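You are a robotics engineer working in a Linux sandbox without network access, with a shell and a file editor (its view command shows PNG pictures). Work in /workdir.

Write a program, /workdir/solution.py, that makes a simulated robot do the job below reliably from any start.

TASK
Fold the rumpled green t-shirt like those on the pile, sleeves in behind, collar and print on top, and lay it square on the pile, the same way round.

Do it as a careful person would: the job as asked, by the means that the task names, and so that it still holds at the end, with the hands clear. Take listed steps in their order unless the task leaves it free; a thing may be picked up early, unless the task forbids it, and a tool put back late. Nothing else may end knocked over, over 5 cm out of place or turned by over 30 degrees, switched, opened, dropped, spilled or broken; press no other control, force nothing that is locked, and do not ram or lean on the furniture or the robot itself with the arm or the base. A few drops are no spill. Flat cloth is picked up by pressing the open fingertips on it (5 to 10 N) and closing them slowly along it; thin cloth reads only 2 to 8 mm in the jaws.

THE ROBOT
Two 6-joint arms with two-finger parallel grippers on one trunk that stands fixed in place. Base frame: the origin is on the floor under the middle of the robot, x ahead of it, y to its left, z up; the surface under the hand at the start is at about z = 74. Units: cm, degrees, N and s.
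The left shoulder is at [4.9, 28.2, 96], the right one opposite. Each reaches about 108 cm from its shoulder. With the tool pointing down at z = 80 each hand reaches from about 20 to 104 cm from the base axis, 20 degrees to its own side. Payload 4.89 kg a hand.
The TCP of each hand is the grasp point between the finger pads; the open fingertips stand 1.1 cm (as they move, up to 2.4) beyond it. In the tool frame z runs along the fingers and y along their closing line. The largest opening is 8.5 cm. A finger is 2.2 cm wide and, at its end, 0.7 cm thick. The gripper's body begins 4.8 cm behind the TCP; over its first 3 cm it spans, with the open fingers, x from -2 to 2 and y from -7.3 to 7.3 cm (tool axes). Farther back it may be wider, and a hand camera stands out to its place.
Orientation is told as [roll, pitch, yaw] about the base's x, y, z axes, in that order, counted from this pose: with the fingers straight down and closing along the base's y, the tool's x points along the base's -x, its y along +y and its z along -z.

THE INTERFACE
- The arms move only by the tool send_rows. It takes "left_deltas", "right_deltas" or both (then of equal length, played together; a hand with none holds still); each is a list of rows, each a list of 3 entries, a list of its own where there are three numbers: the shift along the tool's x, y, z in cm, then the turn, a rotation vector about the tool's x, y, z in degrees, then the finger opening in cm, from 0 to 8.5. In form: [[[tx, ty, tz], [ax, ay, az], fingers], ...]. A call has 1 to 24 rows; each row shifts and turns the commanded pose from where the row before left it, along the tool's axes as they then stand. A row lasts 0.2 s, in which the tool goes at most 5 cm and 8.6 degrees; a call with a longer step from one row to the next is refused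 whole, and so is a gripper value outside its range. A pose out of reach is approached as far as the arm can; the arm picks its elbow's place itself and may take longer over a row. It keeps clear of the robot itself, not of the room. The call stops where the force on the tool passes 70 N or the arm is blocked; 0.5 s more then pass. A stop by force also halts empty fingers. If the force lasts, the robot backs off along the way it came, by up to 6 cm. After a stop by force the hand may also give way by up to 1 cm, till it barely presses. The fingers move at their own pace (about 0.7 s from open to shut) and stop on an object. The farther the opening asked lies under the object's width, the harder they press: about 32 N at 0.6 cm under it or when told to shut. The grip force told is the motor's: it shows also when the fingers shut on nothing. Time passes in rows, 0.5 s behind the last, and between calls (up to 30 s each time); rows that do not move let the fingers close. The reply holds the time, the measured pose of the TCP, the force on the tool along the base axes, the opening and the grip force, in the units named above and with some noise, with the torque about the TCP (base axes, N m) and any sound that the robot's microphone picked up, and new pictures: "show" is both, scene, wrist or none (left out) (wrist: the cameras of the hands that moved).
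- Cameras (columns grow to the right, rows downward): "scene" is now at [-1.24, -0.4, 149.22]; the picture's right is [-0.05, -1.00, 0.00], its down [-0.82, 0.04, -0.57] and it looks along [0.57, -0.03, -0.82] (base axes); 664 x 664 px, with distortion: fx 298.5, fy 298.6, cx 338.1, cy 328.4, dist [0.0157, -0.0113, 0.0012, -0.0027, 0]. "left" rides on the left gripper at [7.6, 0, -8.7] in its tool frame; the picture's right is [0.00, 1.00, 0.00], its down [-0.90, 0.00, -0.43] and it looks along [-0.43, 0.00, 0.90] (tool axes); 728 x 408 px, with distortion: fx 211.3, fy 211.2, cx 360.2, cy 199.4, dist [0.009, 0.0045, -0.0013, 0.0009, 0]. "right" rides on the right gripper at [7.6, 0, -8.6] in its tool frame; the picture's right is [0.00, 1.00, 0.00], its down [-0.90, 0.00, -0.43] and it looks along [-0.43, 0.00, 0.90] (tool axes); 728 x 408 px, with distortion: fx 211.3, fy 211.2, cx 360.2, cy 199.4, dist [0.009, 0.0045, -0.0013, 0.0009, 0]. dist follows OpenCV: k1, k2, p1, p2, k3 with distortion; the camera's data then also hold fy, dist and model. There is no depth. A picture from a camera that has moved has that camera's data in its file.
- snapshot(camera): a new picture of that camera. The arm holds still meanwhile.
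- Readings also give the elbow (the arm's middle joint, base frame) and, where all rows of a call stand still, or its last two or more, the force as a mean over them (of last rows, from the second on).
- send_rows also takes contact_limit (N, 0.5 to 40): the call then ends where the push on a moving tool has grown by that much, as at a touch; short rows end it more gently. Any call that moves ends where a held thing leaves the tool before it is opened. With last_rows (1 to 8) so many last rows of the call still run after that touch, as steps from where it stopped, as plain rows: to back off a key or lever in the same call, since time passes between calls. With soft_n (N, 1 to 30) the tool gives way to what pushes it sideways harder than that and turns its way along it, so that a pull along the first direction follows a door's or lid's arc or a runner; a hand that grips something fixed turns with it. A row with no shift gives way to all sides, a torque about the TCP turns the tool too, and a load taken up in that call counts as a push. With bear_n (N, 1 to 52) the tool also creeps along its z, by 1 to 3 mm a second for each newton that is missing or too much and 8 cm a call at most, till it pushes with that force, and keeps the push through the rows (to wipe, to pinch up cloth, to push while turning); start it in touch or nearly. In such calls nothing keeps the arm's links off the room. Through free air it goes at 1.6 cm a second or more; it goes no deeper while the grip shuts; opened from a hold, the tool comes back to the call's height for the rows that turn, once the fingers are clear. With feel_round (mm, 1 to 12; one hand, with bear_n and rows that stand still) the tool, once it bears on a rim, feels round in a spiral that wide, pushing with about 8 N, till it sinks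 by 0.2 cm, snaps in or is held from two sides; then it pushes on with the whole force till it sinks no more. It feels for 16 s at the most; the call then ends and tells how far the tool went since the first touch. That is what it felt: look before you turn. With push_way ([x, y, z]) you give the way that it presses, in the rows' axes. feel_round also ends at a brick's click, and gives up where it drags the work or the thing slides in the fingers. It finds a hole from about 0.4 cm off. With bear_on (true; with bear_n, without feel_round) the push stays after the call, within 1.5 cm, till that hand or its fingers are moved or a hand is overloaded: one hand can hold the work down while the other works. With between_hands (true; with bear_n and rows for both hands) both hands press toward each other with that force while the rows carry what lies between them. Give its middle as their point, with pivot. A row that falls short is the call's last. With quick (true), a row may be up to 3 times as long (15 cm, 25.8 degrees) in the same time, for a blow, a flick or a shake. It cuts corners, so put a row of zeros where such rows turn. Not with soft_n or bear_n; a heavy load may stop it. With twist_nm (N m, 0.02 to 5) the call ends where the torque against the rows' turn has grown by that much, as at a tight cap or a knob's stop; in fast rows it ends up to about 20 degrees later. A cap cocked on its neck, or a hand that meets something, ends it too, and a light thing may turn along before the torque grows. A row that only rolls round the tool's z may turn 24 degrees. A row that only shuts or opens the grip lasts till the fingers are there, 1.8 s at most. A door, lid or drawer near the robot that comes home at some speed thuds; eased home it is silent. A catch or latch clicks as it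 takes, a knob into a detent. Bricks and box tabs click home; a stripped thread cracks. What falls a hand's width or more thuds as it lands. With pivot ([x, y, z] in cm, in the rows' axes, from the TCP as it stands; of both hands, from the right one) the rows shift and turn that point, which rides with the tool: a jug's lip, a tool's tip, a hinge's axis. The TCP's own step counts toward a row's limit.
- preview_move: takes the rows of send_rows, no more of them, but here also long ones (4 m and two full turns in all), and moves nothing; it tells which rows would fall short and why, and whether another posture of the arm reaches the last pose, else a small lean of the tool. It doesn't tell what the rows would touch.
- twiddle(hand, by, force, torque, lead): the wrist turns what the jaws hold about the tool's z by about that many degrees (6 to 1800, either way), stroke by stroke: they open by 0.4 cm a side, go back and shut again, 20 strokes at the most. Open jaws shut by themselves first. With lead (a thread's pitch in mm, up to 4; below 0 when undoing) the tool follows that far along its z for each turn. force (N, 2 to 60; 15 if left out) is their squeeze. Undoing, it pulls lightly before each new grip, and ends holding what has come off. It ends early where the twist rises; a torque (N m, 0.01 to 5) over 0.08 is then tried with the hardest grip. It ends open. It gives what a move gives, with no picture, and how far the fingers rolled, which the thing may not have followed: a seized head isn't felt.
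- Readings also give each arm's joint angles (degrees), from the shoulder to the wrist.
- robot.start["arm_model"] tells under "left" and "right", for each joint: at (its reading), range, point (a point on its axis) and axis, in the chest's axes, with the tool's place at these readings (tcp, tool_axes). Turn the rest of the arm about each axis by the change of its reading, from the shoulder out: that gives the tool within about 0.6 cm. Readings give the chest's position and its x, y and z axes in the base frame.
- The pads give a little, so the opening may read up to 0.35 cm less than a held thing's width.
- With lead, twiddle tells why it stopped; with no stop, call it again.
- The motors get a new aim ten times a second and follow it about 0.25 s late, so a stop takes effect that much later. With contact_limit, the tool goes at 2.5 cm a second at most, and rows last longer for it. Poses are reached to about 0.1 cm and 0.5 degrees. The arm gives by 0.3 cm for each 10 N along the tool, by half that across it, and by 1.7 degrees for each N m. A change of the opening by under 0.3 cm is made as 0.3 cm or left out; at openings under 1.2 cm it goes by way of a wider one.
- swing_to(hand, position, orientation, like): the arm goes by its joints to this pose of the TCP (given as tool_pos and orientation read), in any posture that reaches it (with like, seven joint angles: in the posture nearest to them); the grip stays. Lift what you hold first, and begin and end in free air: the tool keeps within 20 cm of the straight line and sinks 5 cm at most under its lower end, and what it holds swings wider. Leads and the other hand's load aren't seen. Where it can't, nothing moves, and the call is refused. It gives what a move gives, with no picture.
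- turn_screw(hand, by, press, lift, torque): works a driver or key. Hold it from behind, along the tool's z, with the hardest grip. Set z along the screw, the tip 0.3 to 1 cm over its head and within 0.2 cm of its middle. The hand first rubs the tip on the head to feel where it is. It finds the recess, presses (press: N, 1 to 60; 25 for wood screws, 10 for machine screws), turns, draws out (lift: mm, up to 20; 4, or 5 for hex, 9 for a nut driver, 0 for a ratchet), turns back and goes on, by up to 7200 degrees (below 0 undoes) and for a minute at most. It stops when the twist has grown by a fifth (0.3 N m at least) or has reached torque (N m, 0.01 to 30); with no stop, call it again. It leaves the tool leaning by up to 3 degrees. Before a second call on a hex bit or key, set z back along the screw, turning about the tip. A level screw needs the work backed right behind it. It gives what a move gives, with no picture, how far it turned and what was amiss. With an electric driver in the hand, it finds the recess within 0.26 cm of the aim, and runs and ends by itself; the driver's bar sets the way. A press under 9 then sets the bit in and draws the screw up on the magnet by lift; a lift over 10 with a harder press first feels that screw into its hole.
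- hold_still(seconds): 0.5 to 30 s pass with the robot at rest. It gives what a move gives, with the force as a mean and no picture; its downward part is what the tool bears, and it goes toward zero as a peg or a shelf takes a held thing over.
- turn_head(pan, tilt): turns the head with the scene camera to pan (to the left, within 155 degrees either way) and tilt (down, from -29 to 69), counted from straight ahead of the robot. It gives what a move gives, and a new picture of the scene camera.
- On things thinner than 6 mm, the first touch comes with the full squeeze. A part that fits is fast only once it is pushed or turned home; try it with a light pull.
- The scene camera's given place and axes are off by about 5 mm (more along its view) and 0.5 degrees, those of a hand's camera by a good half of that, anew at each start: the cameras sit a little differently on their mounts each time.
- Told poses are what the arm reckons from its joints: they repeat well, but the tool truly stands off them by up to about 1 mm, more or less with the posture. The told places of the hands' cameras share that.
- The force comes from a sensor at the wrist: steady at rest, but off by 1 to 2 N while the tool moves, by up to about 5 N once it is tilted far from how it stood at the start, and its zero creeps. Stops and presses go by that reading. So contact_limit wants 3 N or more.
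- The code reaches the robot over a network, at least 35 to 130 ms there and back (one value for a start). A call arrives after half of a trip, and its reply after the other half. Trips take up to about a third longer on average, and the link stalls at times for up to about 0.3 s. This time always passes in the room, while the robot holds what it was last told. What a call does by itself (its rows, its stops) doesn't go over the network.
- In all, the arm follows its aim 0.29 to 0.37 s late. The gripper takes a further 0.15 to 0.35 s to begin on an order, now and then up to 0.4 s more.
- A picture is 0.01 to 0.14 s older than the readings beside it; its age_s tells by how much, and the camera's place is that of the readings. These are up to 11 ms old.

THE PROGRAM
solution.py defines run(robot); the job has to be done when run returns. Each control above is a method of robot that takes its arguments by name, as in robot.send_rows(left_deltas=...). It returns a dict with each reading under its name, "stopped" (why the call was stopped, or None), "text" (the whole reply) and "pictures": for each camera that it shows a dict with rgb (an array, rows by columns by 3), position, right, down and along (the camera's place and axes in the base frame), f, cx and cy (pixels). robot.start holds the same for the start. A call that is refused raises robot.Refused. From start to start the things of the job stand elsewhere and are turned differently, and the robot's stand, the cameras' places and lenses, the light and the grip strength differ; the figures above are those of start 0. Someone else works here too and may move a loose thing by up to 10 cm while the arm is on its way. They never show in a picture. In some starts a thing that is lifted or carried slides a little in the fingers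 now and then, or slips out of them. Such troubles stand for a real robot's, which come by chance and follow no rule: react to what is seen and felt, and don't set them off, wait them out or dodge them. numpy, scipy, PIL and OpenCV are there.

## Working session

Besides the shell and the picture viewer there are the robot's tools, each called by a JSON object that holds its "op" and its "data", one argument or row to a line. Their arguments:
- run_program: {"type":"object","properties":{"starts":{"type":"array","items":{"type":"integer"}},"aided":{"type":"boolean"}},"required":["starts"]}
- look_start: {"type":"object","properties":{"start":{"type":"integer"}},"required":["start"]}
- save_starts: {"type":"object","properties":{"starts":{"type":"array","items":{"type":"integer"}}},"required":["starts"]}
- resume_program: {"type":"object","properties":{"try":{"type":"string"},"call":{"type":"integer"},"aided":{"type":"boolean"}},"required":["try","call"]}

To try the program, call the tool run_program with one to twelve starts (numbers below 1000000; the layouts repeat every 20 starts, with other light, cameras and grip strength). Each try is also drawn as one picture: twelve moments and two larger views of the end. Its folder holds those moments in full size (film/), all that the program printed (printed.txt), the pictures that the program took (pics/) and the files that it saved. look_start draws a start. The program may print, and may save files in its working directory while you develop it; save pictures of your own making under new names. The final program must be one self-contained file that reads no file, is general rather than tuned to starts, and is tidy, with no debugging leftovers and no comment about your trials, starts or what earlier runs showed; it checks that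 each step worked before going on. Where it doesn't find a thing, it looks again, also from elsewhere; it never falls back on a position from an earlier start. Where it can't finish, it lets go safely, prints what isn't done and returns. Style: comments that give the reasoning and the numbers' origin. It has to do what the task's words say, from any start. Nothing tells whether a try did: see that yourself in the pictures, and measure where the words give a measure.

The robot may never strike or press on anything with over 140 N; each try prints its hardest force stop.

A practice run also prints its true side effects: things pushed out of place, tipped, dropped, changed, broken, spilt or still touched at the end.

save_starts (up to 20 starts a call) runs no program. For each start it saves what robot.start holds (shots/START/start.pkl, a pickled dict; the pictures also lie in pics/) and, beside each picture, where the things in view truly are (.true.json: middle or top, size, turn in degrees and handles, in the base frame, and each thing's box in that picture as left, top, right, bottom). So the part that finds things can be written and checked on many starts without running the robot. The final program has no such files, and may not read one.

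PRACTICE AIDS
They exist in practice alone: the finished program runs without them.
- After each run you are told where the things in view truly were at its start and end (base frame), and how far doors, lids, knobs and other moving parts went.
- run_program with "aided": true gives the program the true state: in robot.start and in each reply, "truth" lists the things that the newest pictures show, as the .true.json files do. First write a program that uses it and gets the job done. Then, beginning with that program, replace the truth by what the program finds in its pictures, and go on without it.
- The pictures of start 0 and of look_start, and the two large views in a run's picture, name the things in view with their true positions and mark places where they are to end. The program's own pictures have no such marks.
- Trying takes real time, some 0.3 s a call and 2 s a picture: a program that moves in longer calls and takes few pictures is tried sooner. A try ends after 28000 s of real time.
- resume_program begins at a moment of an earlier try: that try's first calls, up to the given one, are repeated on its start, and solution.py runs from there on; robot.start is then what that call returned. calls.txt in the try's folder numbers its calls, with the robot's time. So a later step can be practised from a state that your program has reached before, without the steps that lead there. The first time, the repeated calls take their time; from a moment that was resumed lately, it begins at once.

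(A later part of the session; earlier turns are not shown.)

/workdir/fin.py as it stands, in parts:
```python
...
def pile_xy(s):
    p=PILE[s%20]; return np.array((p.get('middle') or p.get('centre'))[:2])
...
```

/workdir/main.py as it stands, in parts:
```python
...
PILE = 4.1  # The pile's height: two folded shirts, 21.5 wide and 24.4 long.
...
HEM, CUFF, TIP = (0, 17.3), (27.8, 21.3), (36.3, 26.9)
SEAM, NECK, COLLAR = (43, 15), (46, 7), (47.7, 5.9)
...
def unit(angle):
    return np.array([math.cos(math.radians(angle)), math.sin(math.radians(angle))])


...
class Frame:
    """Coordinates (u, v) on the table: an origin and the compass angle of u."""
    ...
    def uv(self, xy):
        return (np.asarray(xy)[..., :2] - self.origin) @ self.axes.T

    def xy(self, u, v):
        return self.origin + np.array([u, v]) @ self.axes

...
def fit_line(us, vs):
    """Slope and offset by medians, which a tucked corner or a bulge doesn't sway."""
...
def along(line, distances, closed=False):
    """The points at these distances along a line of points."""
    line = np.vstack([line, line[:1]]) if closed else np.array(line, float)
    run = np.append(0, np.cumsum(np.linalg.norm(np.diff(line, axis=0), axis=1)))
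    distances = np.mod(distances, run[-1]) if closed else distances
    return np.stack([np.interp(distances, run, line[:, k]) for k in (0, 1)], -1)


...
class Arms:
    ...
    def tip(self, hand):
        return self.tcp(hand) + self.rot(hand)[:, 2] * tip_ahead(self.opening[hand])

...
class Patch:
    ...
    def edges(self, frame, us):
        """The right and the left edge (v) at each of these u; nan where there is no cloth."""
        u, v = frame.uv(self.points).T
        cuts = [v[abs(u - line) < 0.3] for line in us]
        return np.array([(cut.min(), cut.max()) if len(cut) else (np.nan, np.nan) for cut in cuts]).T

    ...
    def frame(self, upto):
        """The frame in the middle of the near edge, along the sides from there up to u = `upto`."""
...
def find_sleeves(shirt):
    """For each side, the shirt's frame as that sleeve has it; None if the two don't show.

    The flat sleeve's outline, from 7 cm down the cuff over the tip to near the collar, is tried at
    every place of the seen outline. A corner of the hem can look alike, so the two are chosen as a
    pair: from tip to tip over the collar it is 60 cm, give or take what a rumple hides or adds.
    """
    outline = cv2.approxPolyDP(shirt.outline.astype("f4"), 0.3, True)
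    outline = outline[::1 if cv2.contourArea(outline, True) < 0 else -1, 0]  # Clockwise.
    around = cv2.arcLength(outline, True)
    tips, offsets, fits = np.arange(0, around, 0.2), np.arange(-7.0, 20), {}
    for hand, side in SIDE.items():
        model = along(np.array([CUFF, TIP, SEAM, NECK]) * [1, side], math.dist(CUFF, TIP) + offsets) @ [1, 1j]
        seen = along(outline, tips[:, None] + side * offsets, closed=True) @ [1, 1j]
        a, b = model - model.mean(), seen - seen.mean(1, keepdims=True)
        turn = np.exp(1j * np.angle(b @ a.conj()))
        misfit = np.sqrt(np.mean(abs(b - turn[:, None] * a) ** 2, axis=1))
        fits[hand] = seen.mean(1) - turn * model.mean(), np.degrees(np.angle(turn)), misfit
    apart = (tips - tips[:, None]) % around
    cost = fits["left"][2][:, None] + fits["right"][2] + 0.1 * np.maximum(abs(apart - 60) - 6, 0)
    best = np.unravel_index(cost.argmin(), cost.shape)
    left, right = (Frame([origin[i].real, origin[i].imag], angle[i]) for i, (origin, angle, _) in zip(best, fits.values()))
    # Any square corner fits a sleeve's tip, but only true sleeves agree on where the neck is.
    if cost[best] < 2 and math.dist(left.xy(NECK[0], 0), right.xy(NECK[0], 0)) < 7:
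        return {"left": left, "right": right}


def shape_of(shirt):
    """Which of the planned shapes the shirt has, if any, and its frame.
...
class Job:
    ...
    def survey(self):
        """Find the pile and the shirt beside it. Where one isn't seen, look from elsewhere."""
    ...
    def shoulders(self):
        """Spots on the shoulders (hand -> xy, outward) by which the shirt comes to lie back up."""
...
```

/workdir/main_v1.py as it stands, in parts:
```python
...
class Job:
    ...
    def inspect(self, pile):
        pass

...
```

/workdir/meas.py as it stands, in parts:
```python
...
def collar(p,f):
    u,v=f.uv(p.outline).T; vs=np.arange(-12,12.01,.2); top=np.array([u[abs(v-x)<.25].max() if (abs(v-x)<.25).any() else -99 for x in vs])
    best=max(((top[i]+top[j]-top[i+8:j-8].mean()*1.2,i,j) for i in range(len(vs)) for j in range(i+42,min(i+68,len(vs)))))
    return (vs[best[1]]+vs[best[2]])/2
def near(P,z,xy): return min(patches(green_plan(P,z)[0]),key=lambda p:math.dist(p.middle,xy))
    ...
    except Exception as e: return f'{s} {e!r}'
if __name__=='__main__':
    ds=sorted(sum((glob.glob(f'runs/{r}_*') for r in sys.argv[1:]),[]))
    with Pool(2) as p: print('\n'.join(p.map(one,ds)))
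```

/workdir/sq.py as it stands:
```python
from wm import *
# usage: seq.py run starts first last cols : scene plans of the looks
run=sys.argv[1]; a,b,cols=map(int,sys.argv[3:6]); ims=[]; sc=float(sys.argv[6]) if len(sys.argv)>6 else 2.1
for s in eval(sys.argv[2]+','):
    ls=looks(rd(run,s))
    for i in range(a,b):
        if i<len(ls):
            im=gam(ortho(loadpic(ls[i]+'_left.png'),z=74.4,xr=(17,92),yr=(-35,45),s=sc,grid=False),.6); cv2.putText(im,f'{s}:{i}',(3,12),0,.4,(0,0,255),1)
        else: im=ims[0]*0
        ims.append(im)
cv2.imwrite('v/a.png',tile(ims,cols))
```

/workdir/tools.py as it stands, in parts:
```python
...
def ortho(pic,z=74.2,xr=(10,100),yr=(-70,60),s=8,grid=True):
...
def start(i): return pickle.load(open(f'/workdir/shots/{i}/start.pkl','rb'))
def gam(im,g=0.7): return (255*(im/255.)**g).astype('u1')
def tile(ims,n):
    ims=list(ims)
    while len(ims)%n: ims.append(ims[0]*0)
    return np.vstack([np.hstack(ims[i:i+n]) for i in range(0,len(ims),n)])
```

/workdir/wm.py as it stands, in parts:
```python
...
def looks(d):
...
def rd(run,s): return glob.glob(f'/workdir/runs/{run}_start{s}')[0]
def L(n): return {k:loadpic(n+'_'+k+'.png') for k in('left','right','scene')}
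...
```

```bash
cd /workdir && cat > m3.py <<'E'
from meas import *
def two(d):
    s=int(d.split('start')[1]); c=pile_xy(s); ls=looks(d)
    if len(ls)<5: return None
    fl=near(L(ls[-4]),.4,(55,8)); f=fl.frame(25); cf=collar(fl,f); pts=f.uv(fl.points); tip=pts[np.argmax(pts@unit(82))]
    h=near(L(ls[-3]),.4,(55,8)); _,g=shape_of(h); us=np.arange(2.,42); hr,hl=h.edges(g,us); hc=collar(h,g); e=np.poly1d(fit_line(us,hl))
    st=near(L(ls[-2]),.8,(55,-14)); k=st.frame(42); sc=collar(st,k); sr,sl=st.edges(k,[3,24,41]); pr=k.uv(st.print)[:,1].mean()
    P=L(ls[-1]); t=near({'right':P['right']},PILE+1.6,c); G=Frame(c,1.); uv=G.uv(t.outline); pc=collar(t,G)
    return [s,cf,tip[0],tip[1],hc,hl[-3:].mean(),e(39),e(4),sl[2]-sc,sc-sr[2],sl[1]-sr[1],sl[0]-sr[0],pr,uv[:,1].max()-pc,pc-uv[:,1].min(),pc-(uv[:,1].min()+uv[:,1].max())/2,np.ptp(uv[:,1])]
if __name__=='__main__':
    ds=sorted(sum((glob.glob(f'runs/{r}_*') for r in sys.argv[1:]),[]))
    with Pool(2) as p: R=np.array([r for r in p.map(two,ds) if r])
    n='s cf tipu tipv hc hl e39 e4 L R W24 W3 pr pL pR col W'.split(); np.save('m3.npy',R); D=dict(zip(n,R.T))
    def reg(y,*xs):
        A=np.column_stack([D[x]-D[x].mean() for x in xs]); b=np.linalg.lstsq(A,D[y]-D[y].mean(),rcond=None)[0]
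        print(y,f'{D[y].mean():.2f}+-{D[y].std():.2f}',{x:round(float(k),2) for x,k in zip(xs,b)},'res',(D[y]-A@b).std().round(2))
    for y in 'L R pL pR col W pr'.split(): reg(y,'hc','hl')
    for y in 'pL pR'.split(): reg(y,'L','R')
    reg('hl','tipu','tipv','cf'); reg('e39','tipu','tipv'); reg('hc','cf'); reg('W24','e39','e4'); reg('W3','e4')
    print({k:round(float(v.mean()),2) for k,v in D.items()})
E
python m3.py 011 016 018
```

```text
L 9.47+-0.68 {'hc': 0.99, 'hl': -0.28} res 0.53
R 9.79+-1.04 {'hc': -0.86, 'hl': 1.15} res 0.55
pL 10.61+-0.87 {'hc': 1.44, 'hl': -0.61} res 0.58
pR 11.33+-1.25 {'hc': -1.87, 'hl': 1.3} res 0.63
col 0.36+-1.02 {'hc': -1.65, 'hl': 0.96} res 0.56
W 21.94+-0.72 {'hc': -0.43, 'hl': 0.69} res 0.48
pr 0.22+-0.50 {'hc': -0.47, 'hl': 0.48} res 0.33
pL 10.61+-0.87 {'L': 0.71, 'R': -0.22} res 0.59
pR 11.33+-1.25 {'L': -0.21, 'R': 0.74} res 0.91
hl 9.68+-0.85 {'tipu': 0.22, 'tipv': 0.2, 'cf': 0.03} res 0.72
e39 9.68+-0.85 {'tipu': 0.25, 'tipv': 0.15} res 0.71
hc 0.39+-0.46 {'cf': 0.49} res 0.4
W24 19.42+-0.70 {'e39': 0.7, 'e4': -0.29} res 0.48
W3 19.74+-0.48 {'e4': 0.21} res 0.47
{'s': 67.39, 'cf': -0.02, 'tipu': 37.64, 'tipv': 23.82, 'hc': 0.39, 'hl': 9.68, 'e39': 9.68, 'e4': 9.12, 'L': 9.47, 'R': 9.79, 'W24': 19.42, 'W3': 19.74, 'pr': 0.22, 'pL': 10.61, 'pR': 11.33, 'col': 0.36, 'W': 21.94}
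```

```bash
cd /workdir && for s in 0 2 10 13 19 5 7 14; do echo $s $(head -1 runs/017_start$s/log.txt) $(python -c "
from wm import *
print(len(looks(rd('017',$s))))"); done; python sq.py 017 0,2,10,13,19 0 9 9 2.1
```

```text
0 {'K': {'tug': 3.5, 'fold_lean': 25, 'taut': 0.7}} 20
2 {'K': {'lean': 45, 'tug': 1.5, 'taut': 0.4, 'fold_lean': 50}} 20
10 {'K': {'tug': 1.5, 'taut': 0.4}} 20
13 {'K': {'opening': 2.8, 'tug': 1.2, 'lean': 45}} 20
19 {'K': {'lean': 0, 'inset': 4.3, 'taut': 0.4}} 20
5 {'K': {}} 6
7 {'K': {'opening': 2.8, 'tug': 2}} 6
14 {'K': {'lean': 45, 'inset': 4.3}} 6
```

View /workdir/v/a.png

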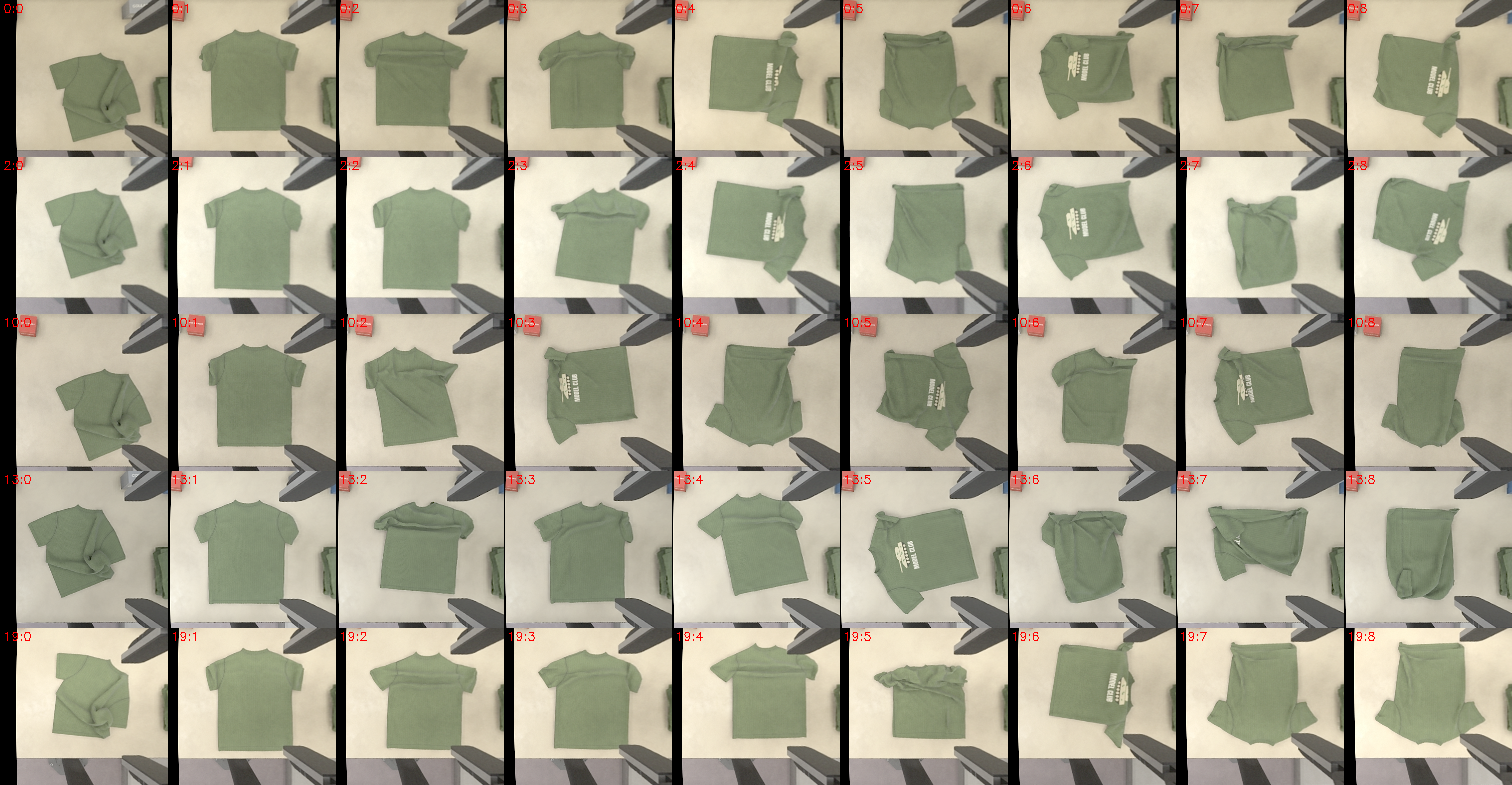

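```bash
cd /workdir && cat > ext.py <<'E'
import sys,glob,pickle
from wm import *
from main import *
from multiprocessing import Pool
class R:
    def __init__(s): s.start=start(0)
def one(d):
    j=Job(R()); out=[]
    for k,n in enumerate(looks(d)):
        P=L(n); j.arms.move=lambda *a,**k:P
        try: ok=j.survey()
        except Exception as e: continue
        if ok and j.shirt:
            im=gam(ortho(P['left'],z=74.4,xr=(17,92),yr=(-35,45),s=2.4,grid=False),.6)
            out.append(dict(name=d.split('/')[-1].replace('start','')+f':{k}',shirt=j.shirt,pile=j.pile,edge=j.edge,im=im))
    return out
if __name__=='__main__':
  for r in sys.argv[1:]:
    with Pool(2) as p: pickle.dump(sum(p.map(one,sorted(glob.glob(f'runs/{r}_*'))),[]),open(f'v/st{r}.pkl','wb'))
E
time python ext.py 017 018 016 011; python - <<'E'
import pickle,numpy as np,sys
sys.path.insert(0,'/workdir')
from main import *
# mean collar outline in flat states
S=[s for r in('018','016') for s in pickle.load(open(f'/workdir/v/st{r}.pkl','rb')) if s['name'].endswith(':1')]
vs=np.arange(-17,17.1,1.); T=[]
for s in S:
    f=s['shirt'].frame(25); u,v=f.uv(s['shirt'].outline).T
    T.append([u[abs(v-x)<.2].max() for x in vs])
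T=np.array(T); T-=T[:,15:20].mean(1,keepdims=True); print(dict(zip(vs.astype(int).tolist(),T.mean(0).round(1).tolist())))
E
```

```text
{-17: -3.8, -16: -3.4, -15: -2.9, -14: -2.4, -13: -1.9, -12: -1.5, -11: -1.1, -10: -0.7, -9: -0.3, -8: -0.2, -7: 0.0, -6: 0.6, -5: 0.9, -4: 0.6, -3: 0.3, -2: 0.1, -1: -0.0, 0: -0.1, 1: -0.0, 2: 0.1, 3: 0.3, 4: 0.6, 5: 1.0, 6: 0.7, 7: 0.0, 8: -0.3, 9: -0.7, 10: -1.1, 11: -1.5, 12: -2.0, 13: -2.4, 14: -2.9, 15: -3.4, 16: -3.8, 17: -4.2}
real	1m12.840s
user	2m12.740s
sys	0m5.126s
```

```bash
cd /workdir && cat > col.py <<'E'
import pickle,sys
from main import *
from tools import tile
def fit(shirt,lo,hi,eps=.2):
    outline = cv2.approxPolyDP(shirt.outline.astype("f4"), eps, True)
    outline = outline[::1 if cv2.contourArea(outline, True) < 0 else -1, 0]
    half=np.array([(46.5,0),(46.8,3),(47.7,5.6),(46.4,7),SEAM,TIP,CUFF])
    offs=np.arange(lo,hi+.01,.5); model=along(half,abs(offs))*np.column_stack([offs*0+1,-np.sign(offs)])@[1,1j]
    at=np.arange(0,cv2.arcLength(outline,True),.2)
    seen=along(outline,at[:,None]+offs,closed=True)@[1,1j]
    a,b=model-model.mean(),seen-seen.mean(1,keepdims=True); turn=np.exp(1j*np.angle(b@a.conj()))
    mis=np.sqrt(np.mean(abs(b-turn[:,None]*a)**2,axis=1)); i=mis.argmin()
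    far=np.minimum(abs(at-at[i]),at[-1]-abs(at-at[i]))>5
    o=seen[i].mean()-turn[i]*model.mean()
    return Frame([o.real,o.imag],np.degrees(np.angle(turn[i]))),mis[i],mis[far].min(),along(outline,at[i]+np.array([-18,0,18]),closed=True)
def px(xy): return (int((45-xy[1])*2.4),int((92-xy[0])*2.4))
if __name__=='__main__':
    for r in ('018','016','011'):
        S=pickle.load(open(f'v/st{r}.pkl','rb'))
        for k in range(4):
            for w in (9,12,15):
                M=np.array([fit(s['shirt'],-w,w)[1:3] for s in S if s['name'].endswith(f':{k}')]); print(r,k,w,M[:,0].max().round(2),M[:,1].min().round(2),end=' | ')
            print()
    S=pickle.load(open('v/st017.pkl','rb')); S=[s for s in S if int(s['name'].split(':')[1])>1 and s['name'][4:].split(':')[0] in('0','2','10','13','19')]
    ims=[]
    for s in S:
        im=s['im'].copy()
        for w,c,y in((9,(0,0,255),24),(13,(255,0,0),36)):
            f,m,m2,p=fit(s['shirt'],-w,w); cv2.circle(im,px(p[1]),3 if w==9 else 6,c,1); cv2.putText(im,f'{m:.2f} {m2:.2f}',(100,y-12),0,.42,c,1)
        cv2.putText(im,s['name'][4:],(3,12),0,.42,(0,0,0),1); ims.append(im)
    cv2.imwrite('v/a.png',tile(ims[:48],8)); cv2.imwrite('v/a1.png',tile(ims[48:],8))
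E
python col.py
```

```text
018 0 9 0.38 0.37 | 018 0 12 0.53 0.46 | 018 0 15 0.62 0.52 | 
018 1 9 0.36 0.37 | 018 1 12 0.54 0.47 | 018 1 15 0.59 0.49 | 
018 2 9 0.25 0.33 | 018 2 12 0.62 0.32 | 018 2 15 0.74 0.6 | 
018 3 9 0.41 0.35 | 018 3 12 0.7 0.59 | 018 3 15 1.09 1.01 | 
016 0 9 0.39 0.35 | 016 0 12 0.46 0.43 | 016 0 15 0.59 0.5 | 
016 1 9 0.27 0.39 | 016 1 12 0.54 0.46 | 016 1 15 0.57 0.46 | 
016 2 9 0.37 0.32 | 016 2 12 0.5 0.38 | 016 2 15 0.63 0.57 | 
016 3 9 0.42 0.43 | 016 3 12 0.71 0.56 | 016 3 15 1.05 1.01 | 
011 0 9 0.42 0.37 | 011 0 12 0.56 0.48 | 011 0 15 0.72 0.61 | 
011 1 9 0.24 0.4 | 011 1 12 0.38 0.44 | 011 1 15 0.42 0.49 | 
011 2 9 0.39 0.34 | 011 2 12 0.46 0.37 | 011 2 15 0.62 0.52 | 
011 3 9 0.49 0.4 | 011 3 12 0.74 0.64 | 011 3 15 1.06 0.99 | 
```

View /workdir/v/a.png

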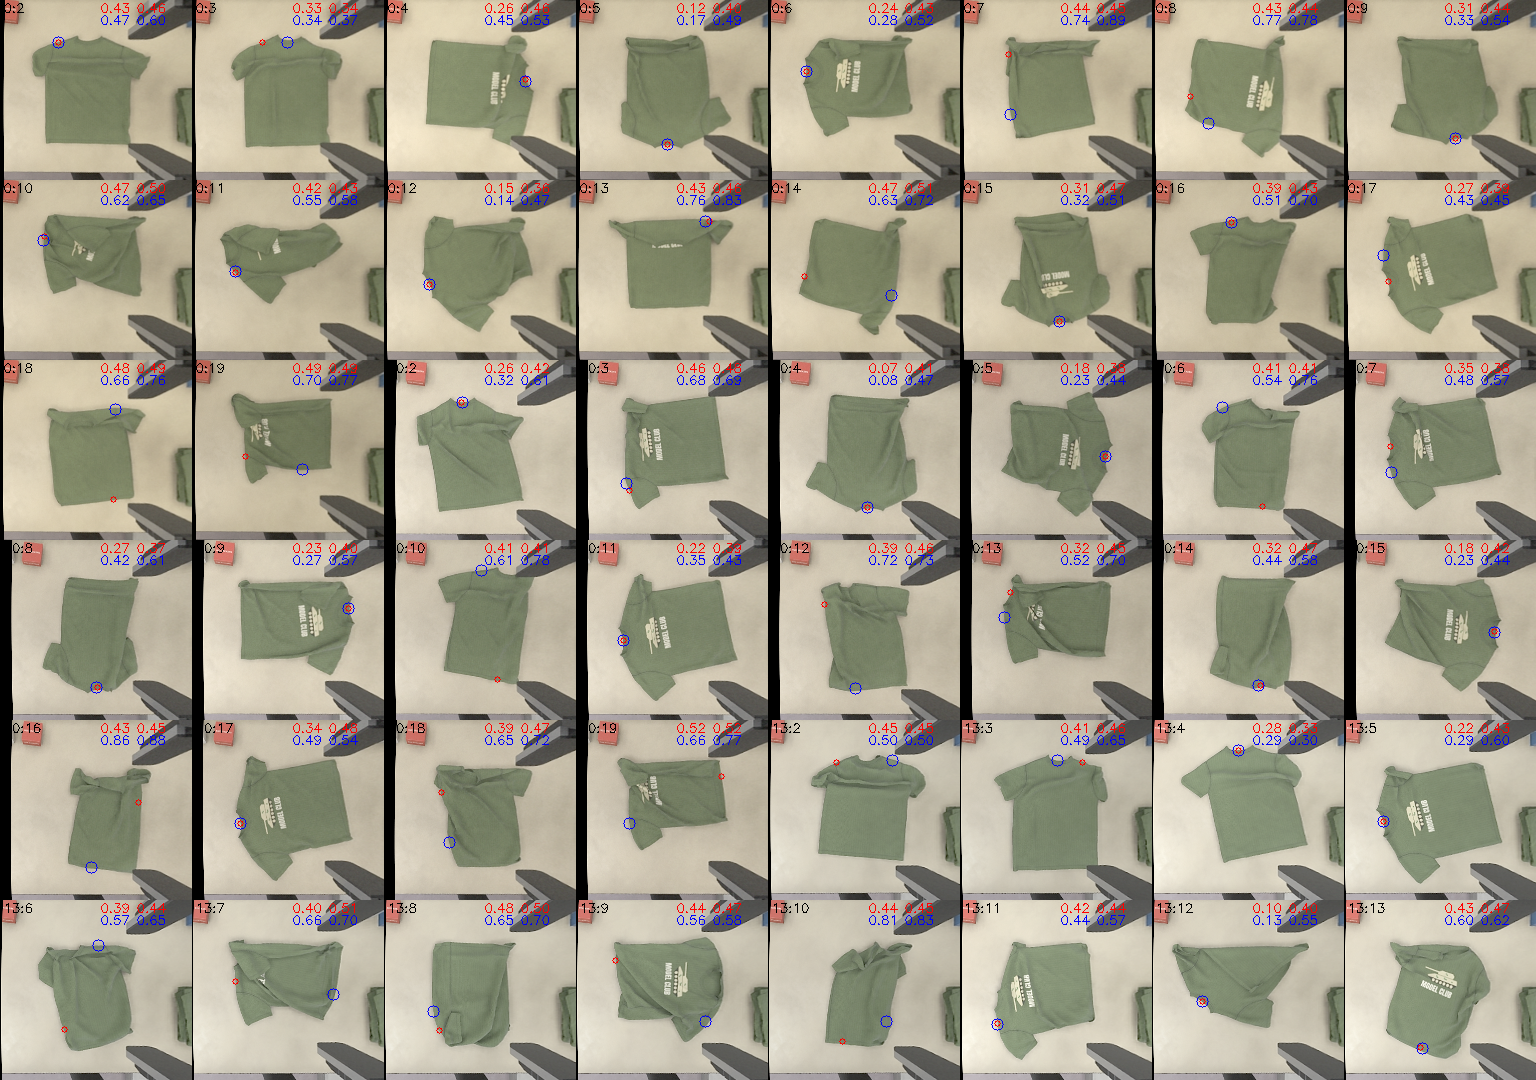

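```bash
cd /workdir && cat > col.py <<'E'
import pickle,sys
from main import *
from tools import tile
def fit(shirt):
    outline = cv2.approxPolyDP(shirt.outline.astype("f4"), .2, True)
    outline = outline[::1 if cv2.contourArea(outline, True) < 0 else -1, 0]
    P=lambda s: along(outline,s,closed=True)@[1,1j]
    def over(a,p,b): return ((P(p)-P(a))*(P(b)-P(a)).conj()).imag/abs(P(b)-P(a))
    mid,half=np.meshgrid(np.arange(0,cv2.arcLength(outline,True),.2),np.arange(4.4,7.5,.2))
    l,r=mid-half,mid+half
    sharp=np.minimum(over(l-2,l,l+2),over(r-2,r,r+2))
    sag=-over(l,mid,r); fall=np.array([-over(l,l-7,r),-over(l,r+7,r)]); span=abs(P(l-7)-P(r+7))-2*half
    score=np.minimum.reduce([sharp,sag*.7,(3.2-sag)*.7,(fall.min(0)-.5)*.4,(span-8)*.4])
    i=np.unravel_index(score.argmax(),score.shape); far=abs(P(mid)-P(mid[i]))>5
    return score[i],score[far].max(),along(outline,np.array([l[i]-12.3,l[i],r[i],r[i]+12.3]),closed=True)
def px(xy): return (int((45-xy[1])*2.4),int((92-xy[0])*2.4))
if __name__=='__main__':
    for r in ('018','016','011'):
        S=pickle.load(open(f'v/st{r}.pkl','rb'))
        for k in range(4):
            M=np.array([fit(s['shirt'])[:2] for s in S if s['name'].endswith(f':{k}')]); print(r,k,np.sort(M[:,0])[:3].round(2),M[:,1].max().round(2),end=' | ')
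        print()
    S=pickle.load(open('v/st017.pkl','rb')); S=[s for s in S if int(s['name'].split(':')[1])>1 and s['name'][4:].split(':')[0] in('0','2','10','13','19')]
    ims=[]
    for s in S:
        im=s['im'].copy(); m,m2,p=fit(s['shirt']); c=(0,0,255) if m>.3 else (255,0,0)
        for q in p: cv2.circle(im,px(q),3,c,1)
        cv2.putText(im,f'{m:.2f} {m2:.2f}',(100,12),0,.42,c,1)
        cv2.putText(im,s['name'][4:],(3,12),0,.42,(0,0,0),1); ims.append(im)
    cv2.imwrite('v/a.png',tile(ims[:48],8)); cv2.imwrite('v/a1.png',tile(ims[48:],8))
E
python col.py
```

```text
018 0 [0.34 0.44 0.56] 0.24 | 018 1 [0.44 0.49 0.53] 0.42 | 018 2 [0.46 0.6  0.62] 0.43 | 018 3 [0.07 0.16 0.24] 0.22 | 
016 0 [0.44 0.57 0.61] 0.25 | 016 1 [0.46 0.54 0.62] 0.23 | 016 2 [0.46 0.53 0.61] 0.45 | 016 3 [0.2  0.24 0.3 ] 0.17 | 
011 0 [0.2  0.5  0.52] 0.18 | 011 1 [0.62 0.62 0.63] 0.5 | 011 2 [0.41 0.48 0.62] 0.51 | 011 3 [0.08 0.16 0.32] 0.33 | 
```

View /workdir/v/a.png

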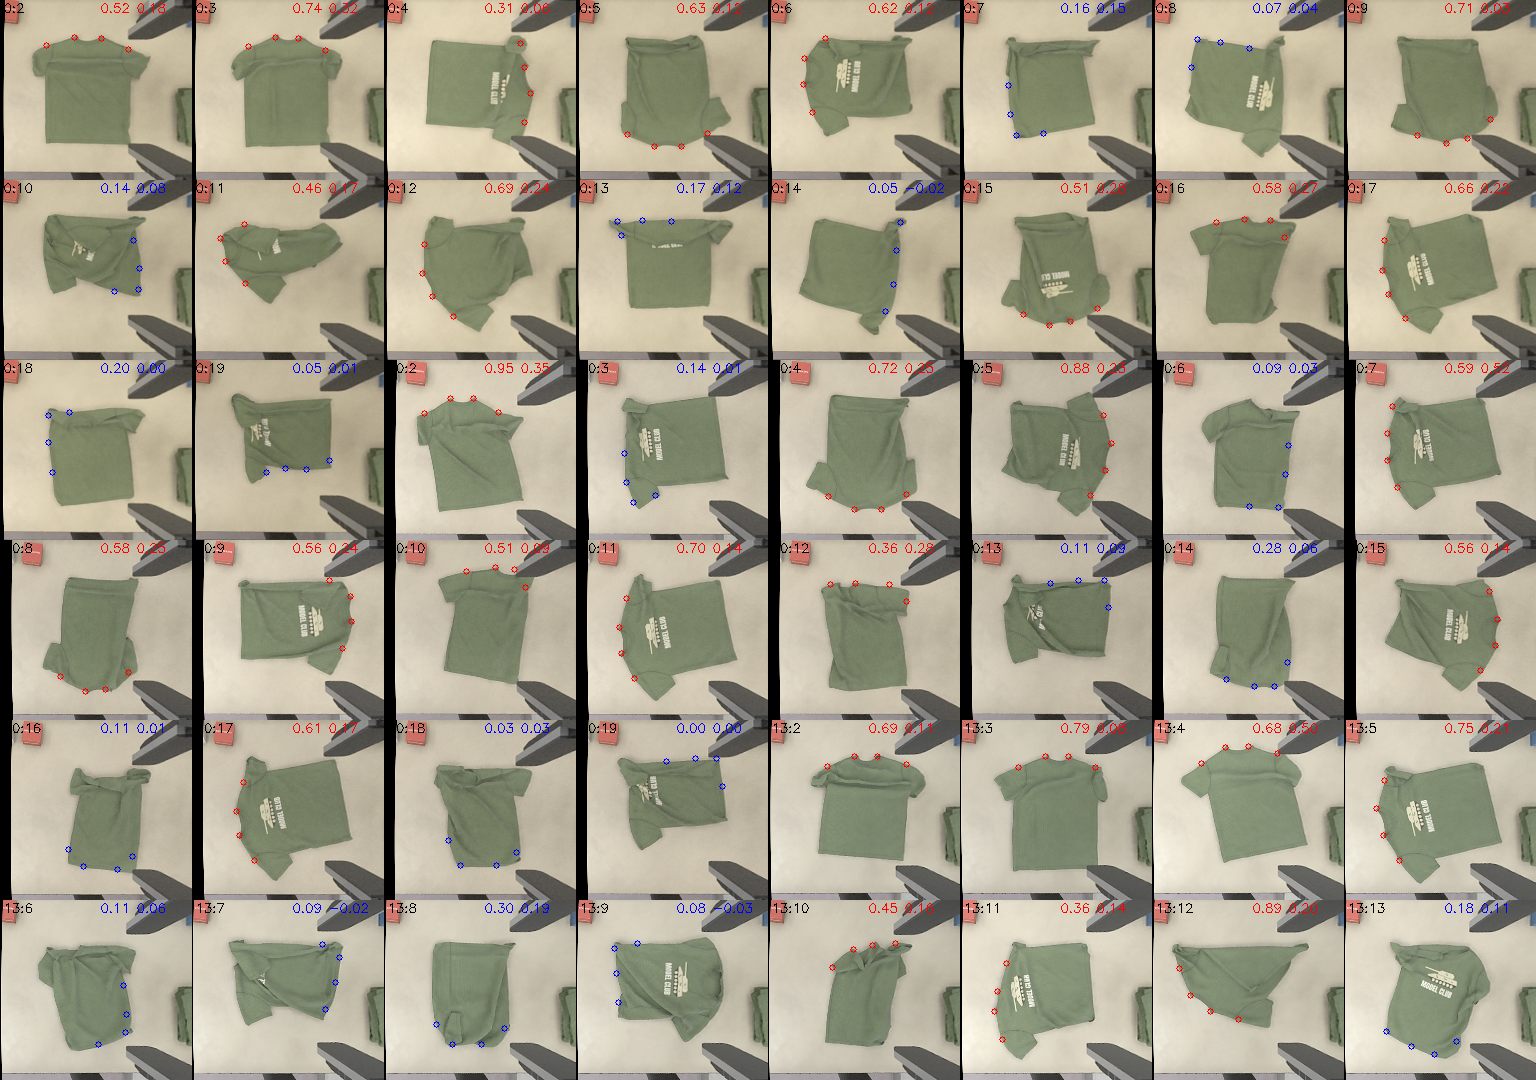

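```bash
cd /workdir && cat > col2.py <<'E'
from col import *
from wm import start
class R:
    def __init__(s): s.start=start(0)
j=Job(R()); D=[]; ims=[]
for r in ('018','016','011','017'):
    for s in pickle.load(open(f'v/st{r}.pkl','rb')):
        if not s['name'].endswith(':0'): continue
        j.shirt,j.pile,j.edge=s['shirt'],s['pile'],s['edge']; sp=j.shoulders(); m,m2,p=fit(s['shirt'])
        sl=find_sleeves(s['shirt'])
        d=[*(sl['left'].uv(p[0])-sl['left'].uv(sp['left'][0])),*(sl['right'].uv(p[3])-sl['right'].uv(sp['right'][0])),math.dist(p[1],p[2]),m]; D.append(d)
        if m<.5 or len(ims)<1:
            f=Frame(p[1:3].mean(0),0); im=np.full((300,400,3),255,'u1'); T=lambda xy:np.int32(np.round(np.array([200,60])-f.uv(xy)[...,::-1]*7))
            cv2.polylines(im,[T(s['shirt'].outline)],True,(0,120,0),1)
            for q in p: cv2.circle(im,tuple(T(q).tolist()),3,(0,0,255),1)
            for h in sp: cv2.circle(im,tuple(T(sp[h][0]).tolist()),3,(255,0,0),-1)
            cv2.putText(im,f"{s['name']} {m:.2f}",(3,12),0,.45,(0,0,0),1); ims.append(im)
D=np.array(D); print(len(D),D.mean(0).round(2),D.std(0).round(2),D.min(0).round(2),D.max(0).round(2)); cv2.imwrite('v/a.png',tile(ims,3))
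E
python col2.py
```

```text
44 [ 1.41 -1.42  1.04  0.69 10.79  0.64] [2.78 5.09 5.41 0.49 0.6  0.15] [-16.8  -34.67 -34.44  -1.67   8.24   0.2 ] [ 2.39  0.11  2.2   1.67 11.61  0.9 ]
```

View /workdir/v/a.png

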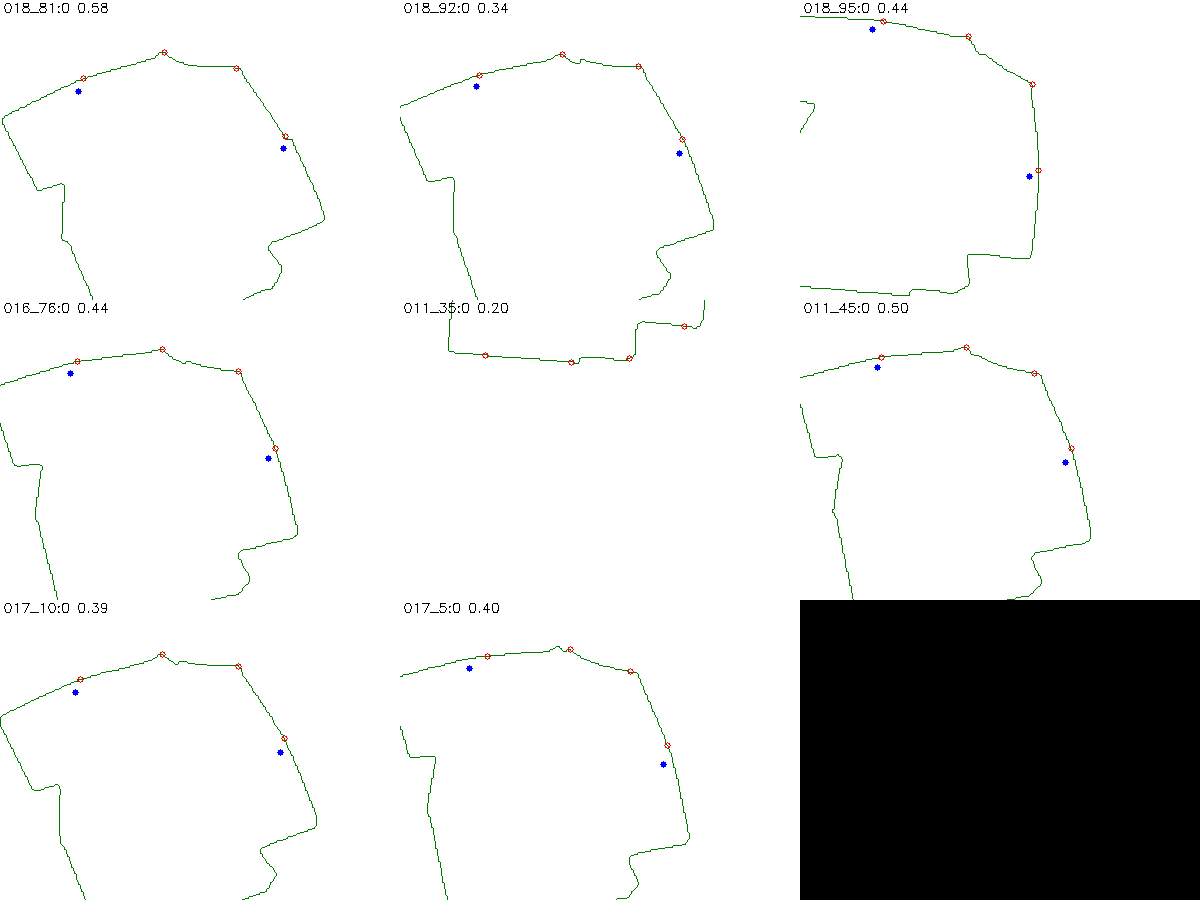

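```bash
cd /workdir && cat > col3.py <<'E'
from col import *
import main,inspect
src=inspect.getsource(main.find_sleeves).replace('    if cost[best] < 2 and math.dist(left.xy(NECK[0], 0), right.xy(NECK[0], 0)) < 7:\n        return {"left": left, "right": right}','    return cost[best],math.dist(left.xy(NECK[0], 0), right.xy(NECK[0], 0)),left,right')
exec(src); A=[];B=[]
for r in ('018','016','011','017'):
    for s in pickle.load(open(f'v/st{r}.pkl','rb')):
        c,n,l,rr=find_sleeves(s['shirt']); m,_,p=fit(s['shirt']); u,v=along([TIP,SEAM],11.8)
        d=(math.dist(l.xy(u,v),p[0]),math.dist(rr.xy(u,-v),p[3]))
        (A if s['name'].endswith(':0') else B).append((round(c,2),round(n,1),round(m,2),round(d[0],1),round(d[1],1),s['name']))
print(np.array([a[:2] for a in A]).max(0),np.array([a[:2] for a in A]).min(0),np.median([a[:2] for a in A],0)); print([tuple(map(str,a)) for a in sorted(A)[-3:]])
for b in sorted(B)[:22]: print(*b)
E
python col3.py
```

```text
[0.55 4.6 ] [0.4 2.8] [0.48 3.8 ]
[('0.54', '3.2', '0.5', '1.0', '1.7', '011_45:0'), ('0.54', '3.5', '0.62', '1.1', '1.4', '018_94:0'), ('0.55', '2.8', '0.58', '1.5', '1.4', '018_81:0')]
0.37 0.2 0.63 0.8 0.3 017_19:8
0.37 0.6 0.69 0.3 0.2 017_19:7
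0.4 0.7 0.52 1.5 0.7 017_19:9
0.57 3.1 0.61 0.6 0.7 017_10:17
0.57 19.8 0.16 17.9 38.9 011_32:3
0.58 18.7 0.43 19.7 36.7 017_5:4
0.59 6.2 0.08 1.0 0.7 017_19:12
0.6 1.5 0.62 1.2 0.5 011_40:1
0.62 5.2 0.56 2.8 0.6 017_2:9
0.62 19.8 0.3 40.1 19.4 018_92:3
0.62 20.3 0.41 39.4 19.5 018_94:3
0.64 19.6 0.36 19.3 39.0 018_85:3
0.64 19.8 0.35 19.3 38.9 016_60:3
0.67 19.9 0.2 28.4 14.0 016_77:3
0.67 20.4 0.24 18.6 39.6 016_65:3
0.68 2.6 0.88 0.7 1.6 017_10:5
0.68 19.4 0.36 13.6 25.4 016_79:3
0.69 19.3 0.24 19.0 40.4 018_90:3
0.7 19.0 0.33 14.2 26.8 011_35:3
0.7 19.2 0.34 18.9 39.9 016_63:3
0.7 19.8 0.08 38.2 20.5 011_29:3
0.7 19.8 0.45 14.2 26.5 011_40:3
```

```bash
cd /workdir && for s in 0 2 10 13 19; do echo == $s; grep -B2 TROUBLE runs/017_start$s/log.txt | cut -c1-420 | sed -e 's/left_joint.*right_tool/../' | head -14; done | cut -c1-400 | head -50
```

```text
== 0
== 2
[c66 196s/1655] pinched F[-1.8, -0.6] l [69.2, 27.5, 0.2] w0.25/17.7 r [43.5, 21.9, 0.3] w0.29/29.0
[c69 208s/1759] release F[-39.9, 39.1] l [71.0, 21.1, 1.3] w0.25/17.9 r [71.0, -13.3, 1.5] w0.32/29.2
[c71 212s/1795] TROUBLE a hand fell short of its aim :: "joints allow a turn about the tool's z of: [100.0, -240.0]\nright joints allow a turn about the tool's z of: [230.0, -110.0]\nchest position: [0.02, -0.01, 96.02]\nchest axes: [[1.0, 0.0, -0.0001], [0.0, 1.0, 0.0], [0.0001, 0.0, 1.0]]\nhead pan, tilt: [-0.1, 54.9]" F[0.3, 1.1] l [72.5, 22.6, 4.4] w2.56/0.0 r [72.7, -14.7, 4.5] w2.48/0.1
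--
[c103 311s/2445] OPEN_OUT
[c103 311s/2445] shoulders False face_up True area 1458
[c104 314s/2448] TROUBLE a hand fell short of its aim :: "s allow a turn about the tool's z of: [120.0, -220.0]\nright joints allow a turn about the tool's z of: [180.0, -170.0]\nchest position: [0.02, 0.0, 96.02]\nchest axes: [[1.0, 0.0, -0.0001], [0.0, 1.0, -0.0001], [0.0001, 0.0001, 1.0]]\nhead pan, tilt: [-0.1, 54.9]" F[0.1, 0.3] l [75.6, 20.2, 14.8] w3.6/0.0 r [34.7, 20.9, 14.0] w3.64/0.0
--
[c194 589s/4611] pinched F[-1.6, -0.5] l [68.0, 21.3, 0.3] w0.32/29.1 r [39.6, 18.2, 0.2] w0.32/28.7
[c197 601s/4700] release F[-32.4, 32.2] l [70.7, 21.4, 1.2] w0.32/28.3 r [70.8, -13.0, 1.3] w0.36/28.4
[c199 605s/4725] TROUBLE a hand fell short of its aim :: "s allow a turn about the tool's z of: [100.0, -240.0]\nright joints allow a turn about the tool's z of: [230.0, -110.0]\nchest position: [0.02, 0.0, 96.02]\nchest axes: [[1.0, 0.0, -0.0001], [0.0, 1.0, -0.0001], [0.0001, 0.0001, 1.0]]\nhead pan, tilt: [-0.1, 54.9]" F[-0.7, 0.1] l [72.2, 22.5, 4.2] w2.52/0.0 r [72.5, -14.3, 4.4] w2.52/0.1
== 10
== 13
[c167 535s/4438] shoulders True face_up False area 1605
[c170 546s/4474] pinched F[0.5, -1.2] l [36.8, 24.0, 0.3] w0.24/19.1 r [64.4, 29.5, 0.3] w0.24/19.7
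[c173 556s/4538] TROUBLE stopped in row 5 (right hand): the force on the tool passed its limit at 72 N (the readings are from after the stop); the commanded pose is now the measured one :: ' 0.0004], [-0.0024, -0.0004, 1.0]]\nhead pan, tilt: [0.0, 54.9]\nstops so far: 1, the hardest at 72 N\nstopped in row 5 (right hand): the force on the tool passed its limit at 72 N (the readings are from after 
== 19
[c72 214s/1724] OPEN_OUT
[c72 214s/1724] shoulders False face_up False area 1663
[c73 217s/1728] TROUBLE a hand fell short of its aim :: "a turn about the tool's z of: [180.0, -160.0]\nright joints allow a turn about the tool's z of: [210.0, -130.0]\nchest position: [0.01, -0.03, 96.01]\nchest axes: [[1.0, -0.0001, -0.0001], [0.0001, 1.0, 0.0001], [0.0001, -0.0001, 1.0]]\nhead pan, tilt: [0.1, 55.1]" F[-0.3, -0.4] l [47.7, -18.7, 14.4] w3.64/0.0 r [82.5, -10.4, 13.9] w3.64/0.0
--
[c74 220s/1734] OPEN_OUT
[c74 220s/1734] shoulders False face_up False area 1666
[c75 223s/1738] TROUBLE a hand fell short of its aim :: " allow a turn about the tool's z of: [120.0, -220.0]\nright joints allow a turn about the tool's z of: [170.0, -170.0]\nchest position: [0.01, -0.01, 96.01]\nchest axes: [[1.0, 0.0, -0.0001], [0.0, 1.0, -0.0001], [0.0001, 0.0001, 1.0]]\nhead pan, tilt: [0.1, 55.1]" F[0.1, -0.1] l [83.0, 17.9, 15.2] w3.64/0.1 r [43.9, 18.7, 14.8] w3.6/0.0
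```

```bash
cd /workdir && cat t2.py; sed -n 1,200p fake.py | head -80
```

```text
from fake import *
import wm
exec(open('main.py').read()); VARIANTS={}; exec(open('dev.py').read())
Job.check_unmoved=lambda *a:None
s=int(sys.argv[1]); d=wm.rd('011',s); ls=[wm.L(n) for n in wm.looks(d)]
f=Fake(s%20,ls+ls[-1:] if len(sys.argv)<3 else [ls[i] for i in eval(sys.argv[2])])
run(f); print(open('log.txt').read())
"""Kinematic stand-in: plays the program against stored pictures, to catch slips in the code."""
import sys,numpy as np,math
from scipy.spatial.transform import Rotation as Rot
from tools import *
import kin
DOWN=np.diag([-1.,1.,-1.])
class Fake:
    class Refused(Exception): pass
    def __init__(s,i,looks):
        s.start=start(i); s.r=dict(s.start); s.looks=looks; s.k=0; s.worst=99
        s.P={h:(np.array(s.r[h+'_tool_pos']),Rot.from_euler('xyz',s.r[h+'_orientation'],degrees=True).as_matrix()@DOWN) for h in('left','right')}
    def turn_head(s,**k): return s.r
    def send_rows(s,left_deltas=None,right_deltas=None,show=None,**k):
        s.r["text"]=""; s.r["stopped"]=None
        tr={h:[s.P[h]]*25 for h in s.P}
        for h,rows in (('left',left_deltas),('right',right_deltas)):
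            if not rows: continue
            tr[h]=[]
            assert 1<=len(rows)<=24,len(rows)
            p,R=s.P[h]
            for t,a,w in rows:
                assert np.linalg.norm(t)<=5 and np.linalg.norm(a)<=8.6 and 0<=w<=8.5 and type(w) in(float,int),(t,a,w)
                p=p+R@t; R=R@Rot.from_rotvec(a,degrees=True).as_matrix(); tr[h].append((p,R))
            s.P[h]=(p,R); s.r[h+'_tool_pos']=p.tolist(); s.r[h+'_orientation']=Rot.from_matrix(R@DOWN).as_euler('xyz',degrees=True).tolist(); s.r[h+"_width"]=max(w,.4)
        s.r['time_s']+=.2*len(left_deltas or right_deltas)+.5
        n=len(left_deltas or right_deltas)
        for i in range(n-1,-1,-2)[::-1]: s.q=kin.check(*tr['left'][i],*tr['right'][i],f"{s.r['time_s']:.0f}.{i}",*getattr(s,'q',(None,None)))
        if show=='both' and s.r['left_width']>8:
            s.r['pictures']=s.looks[min(s.k,len(s.looks)-1)]; s.k+=1
        return dict(s.r)
```

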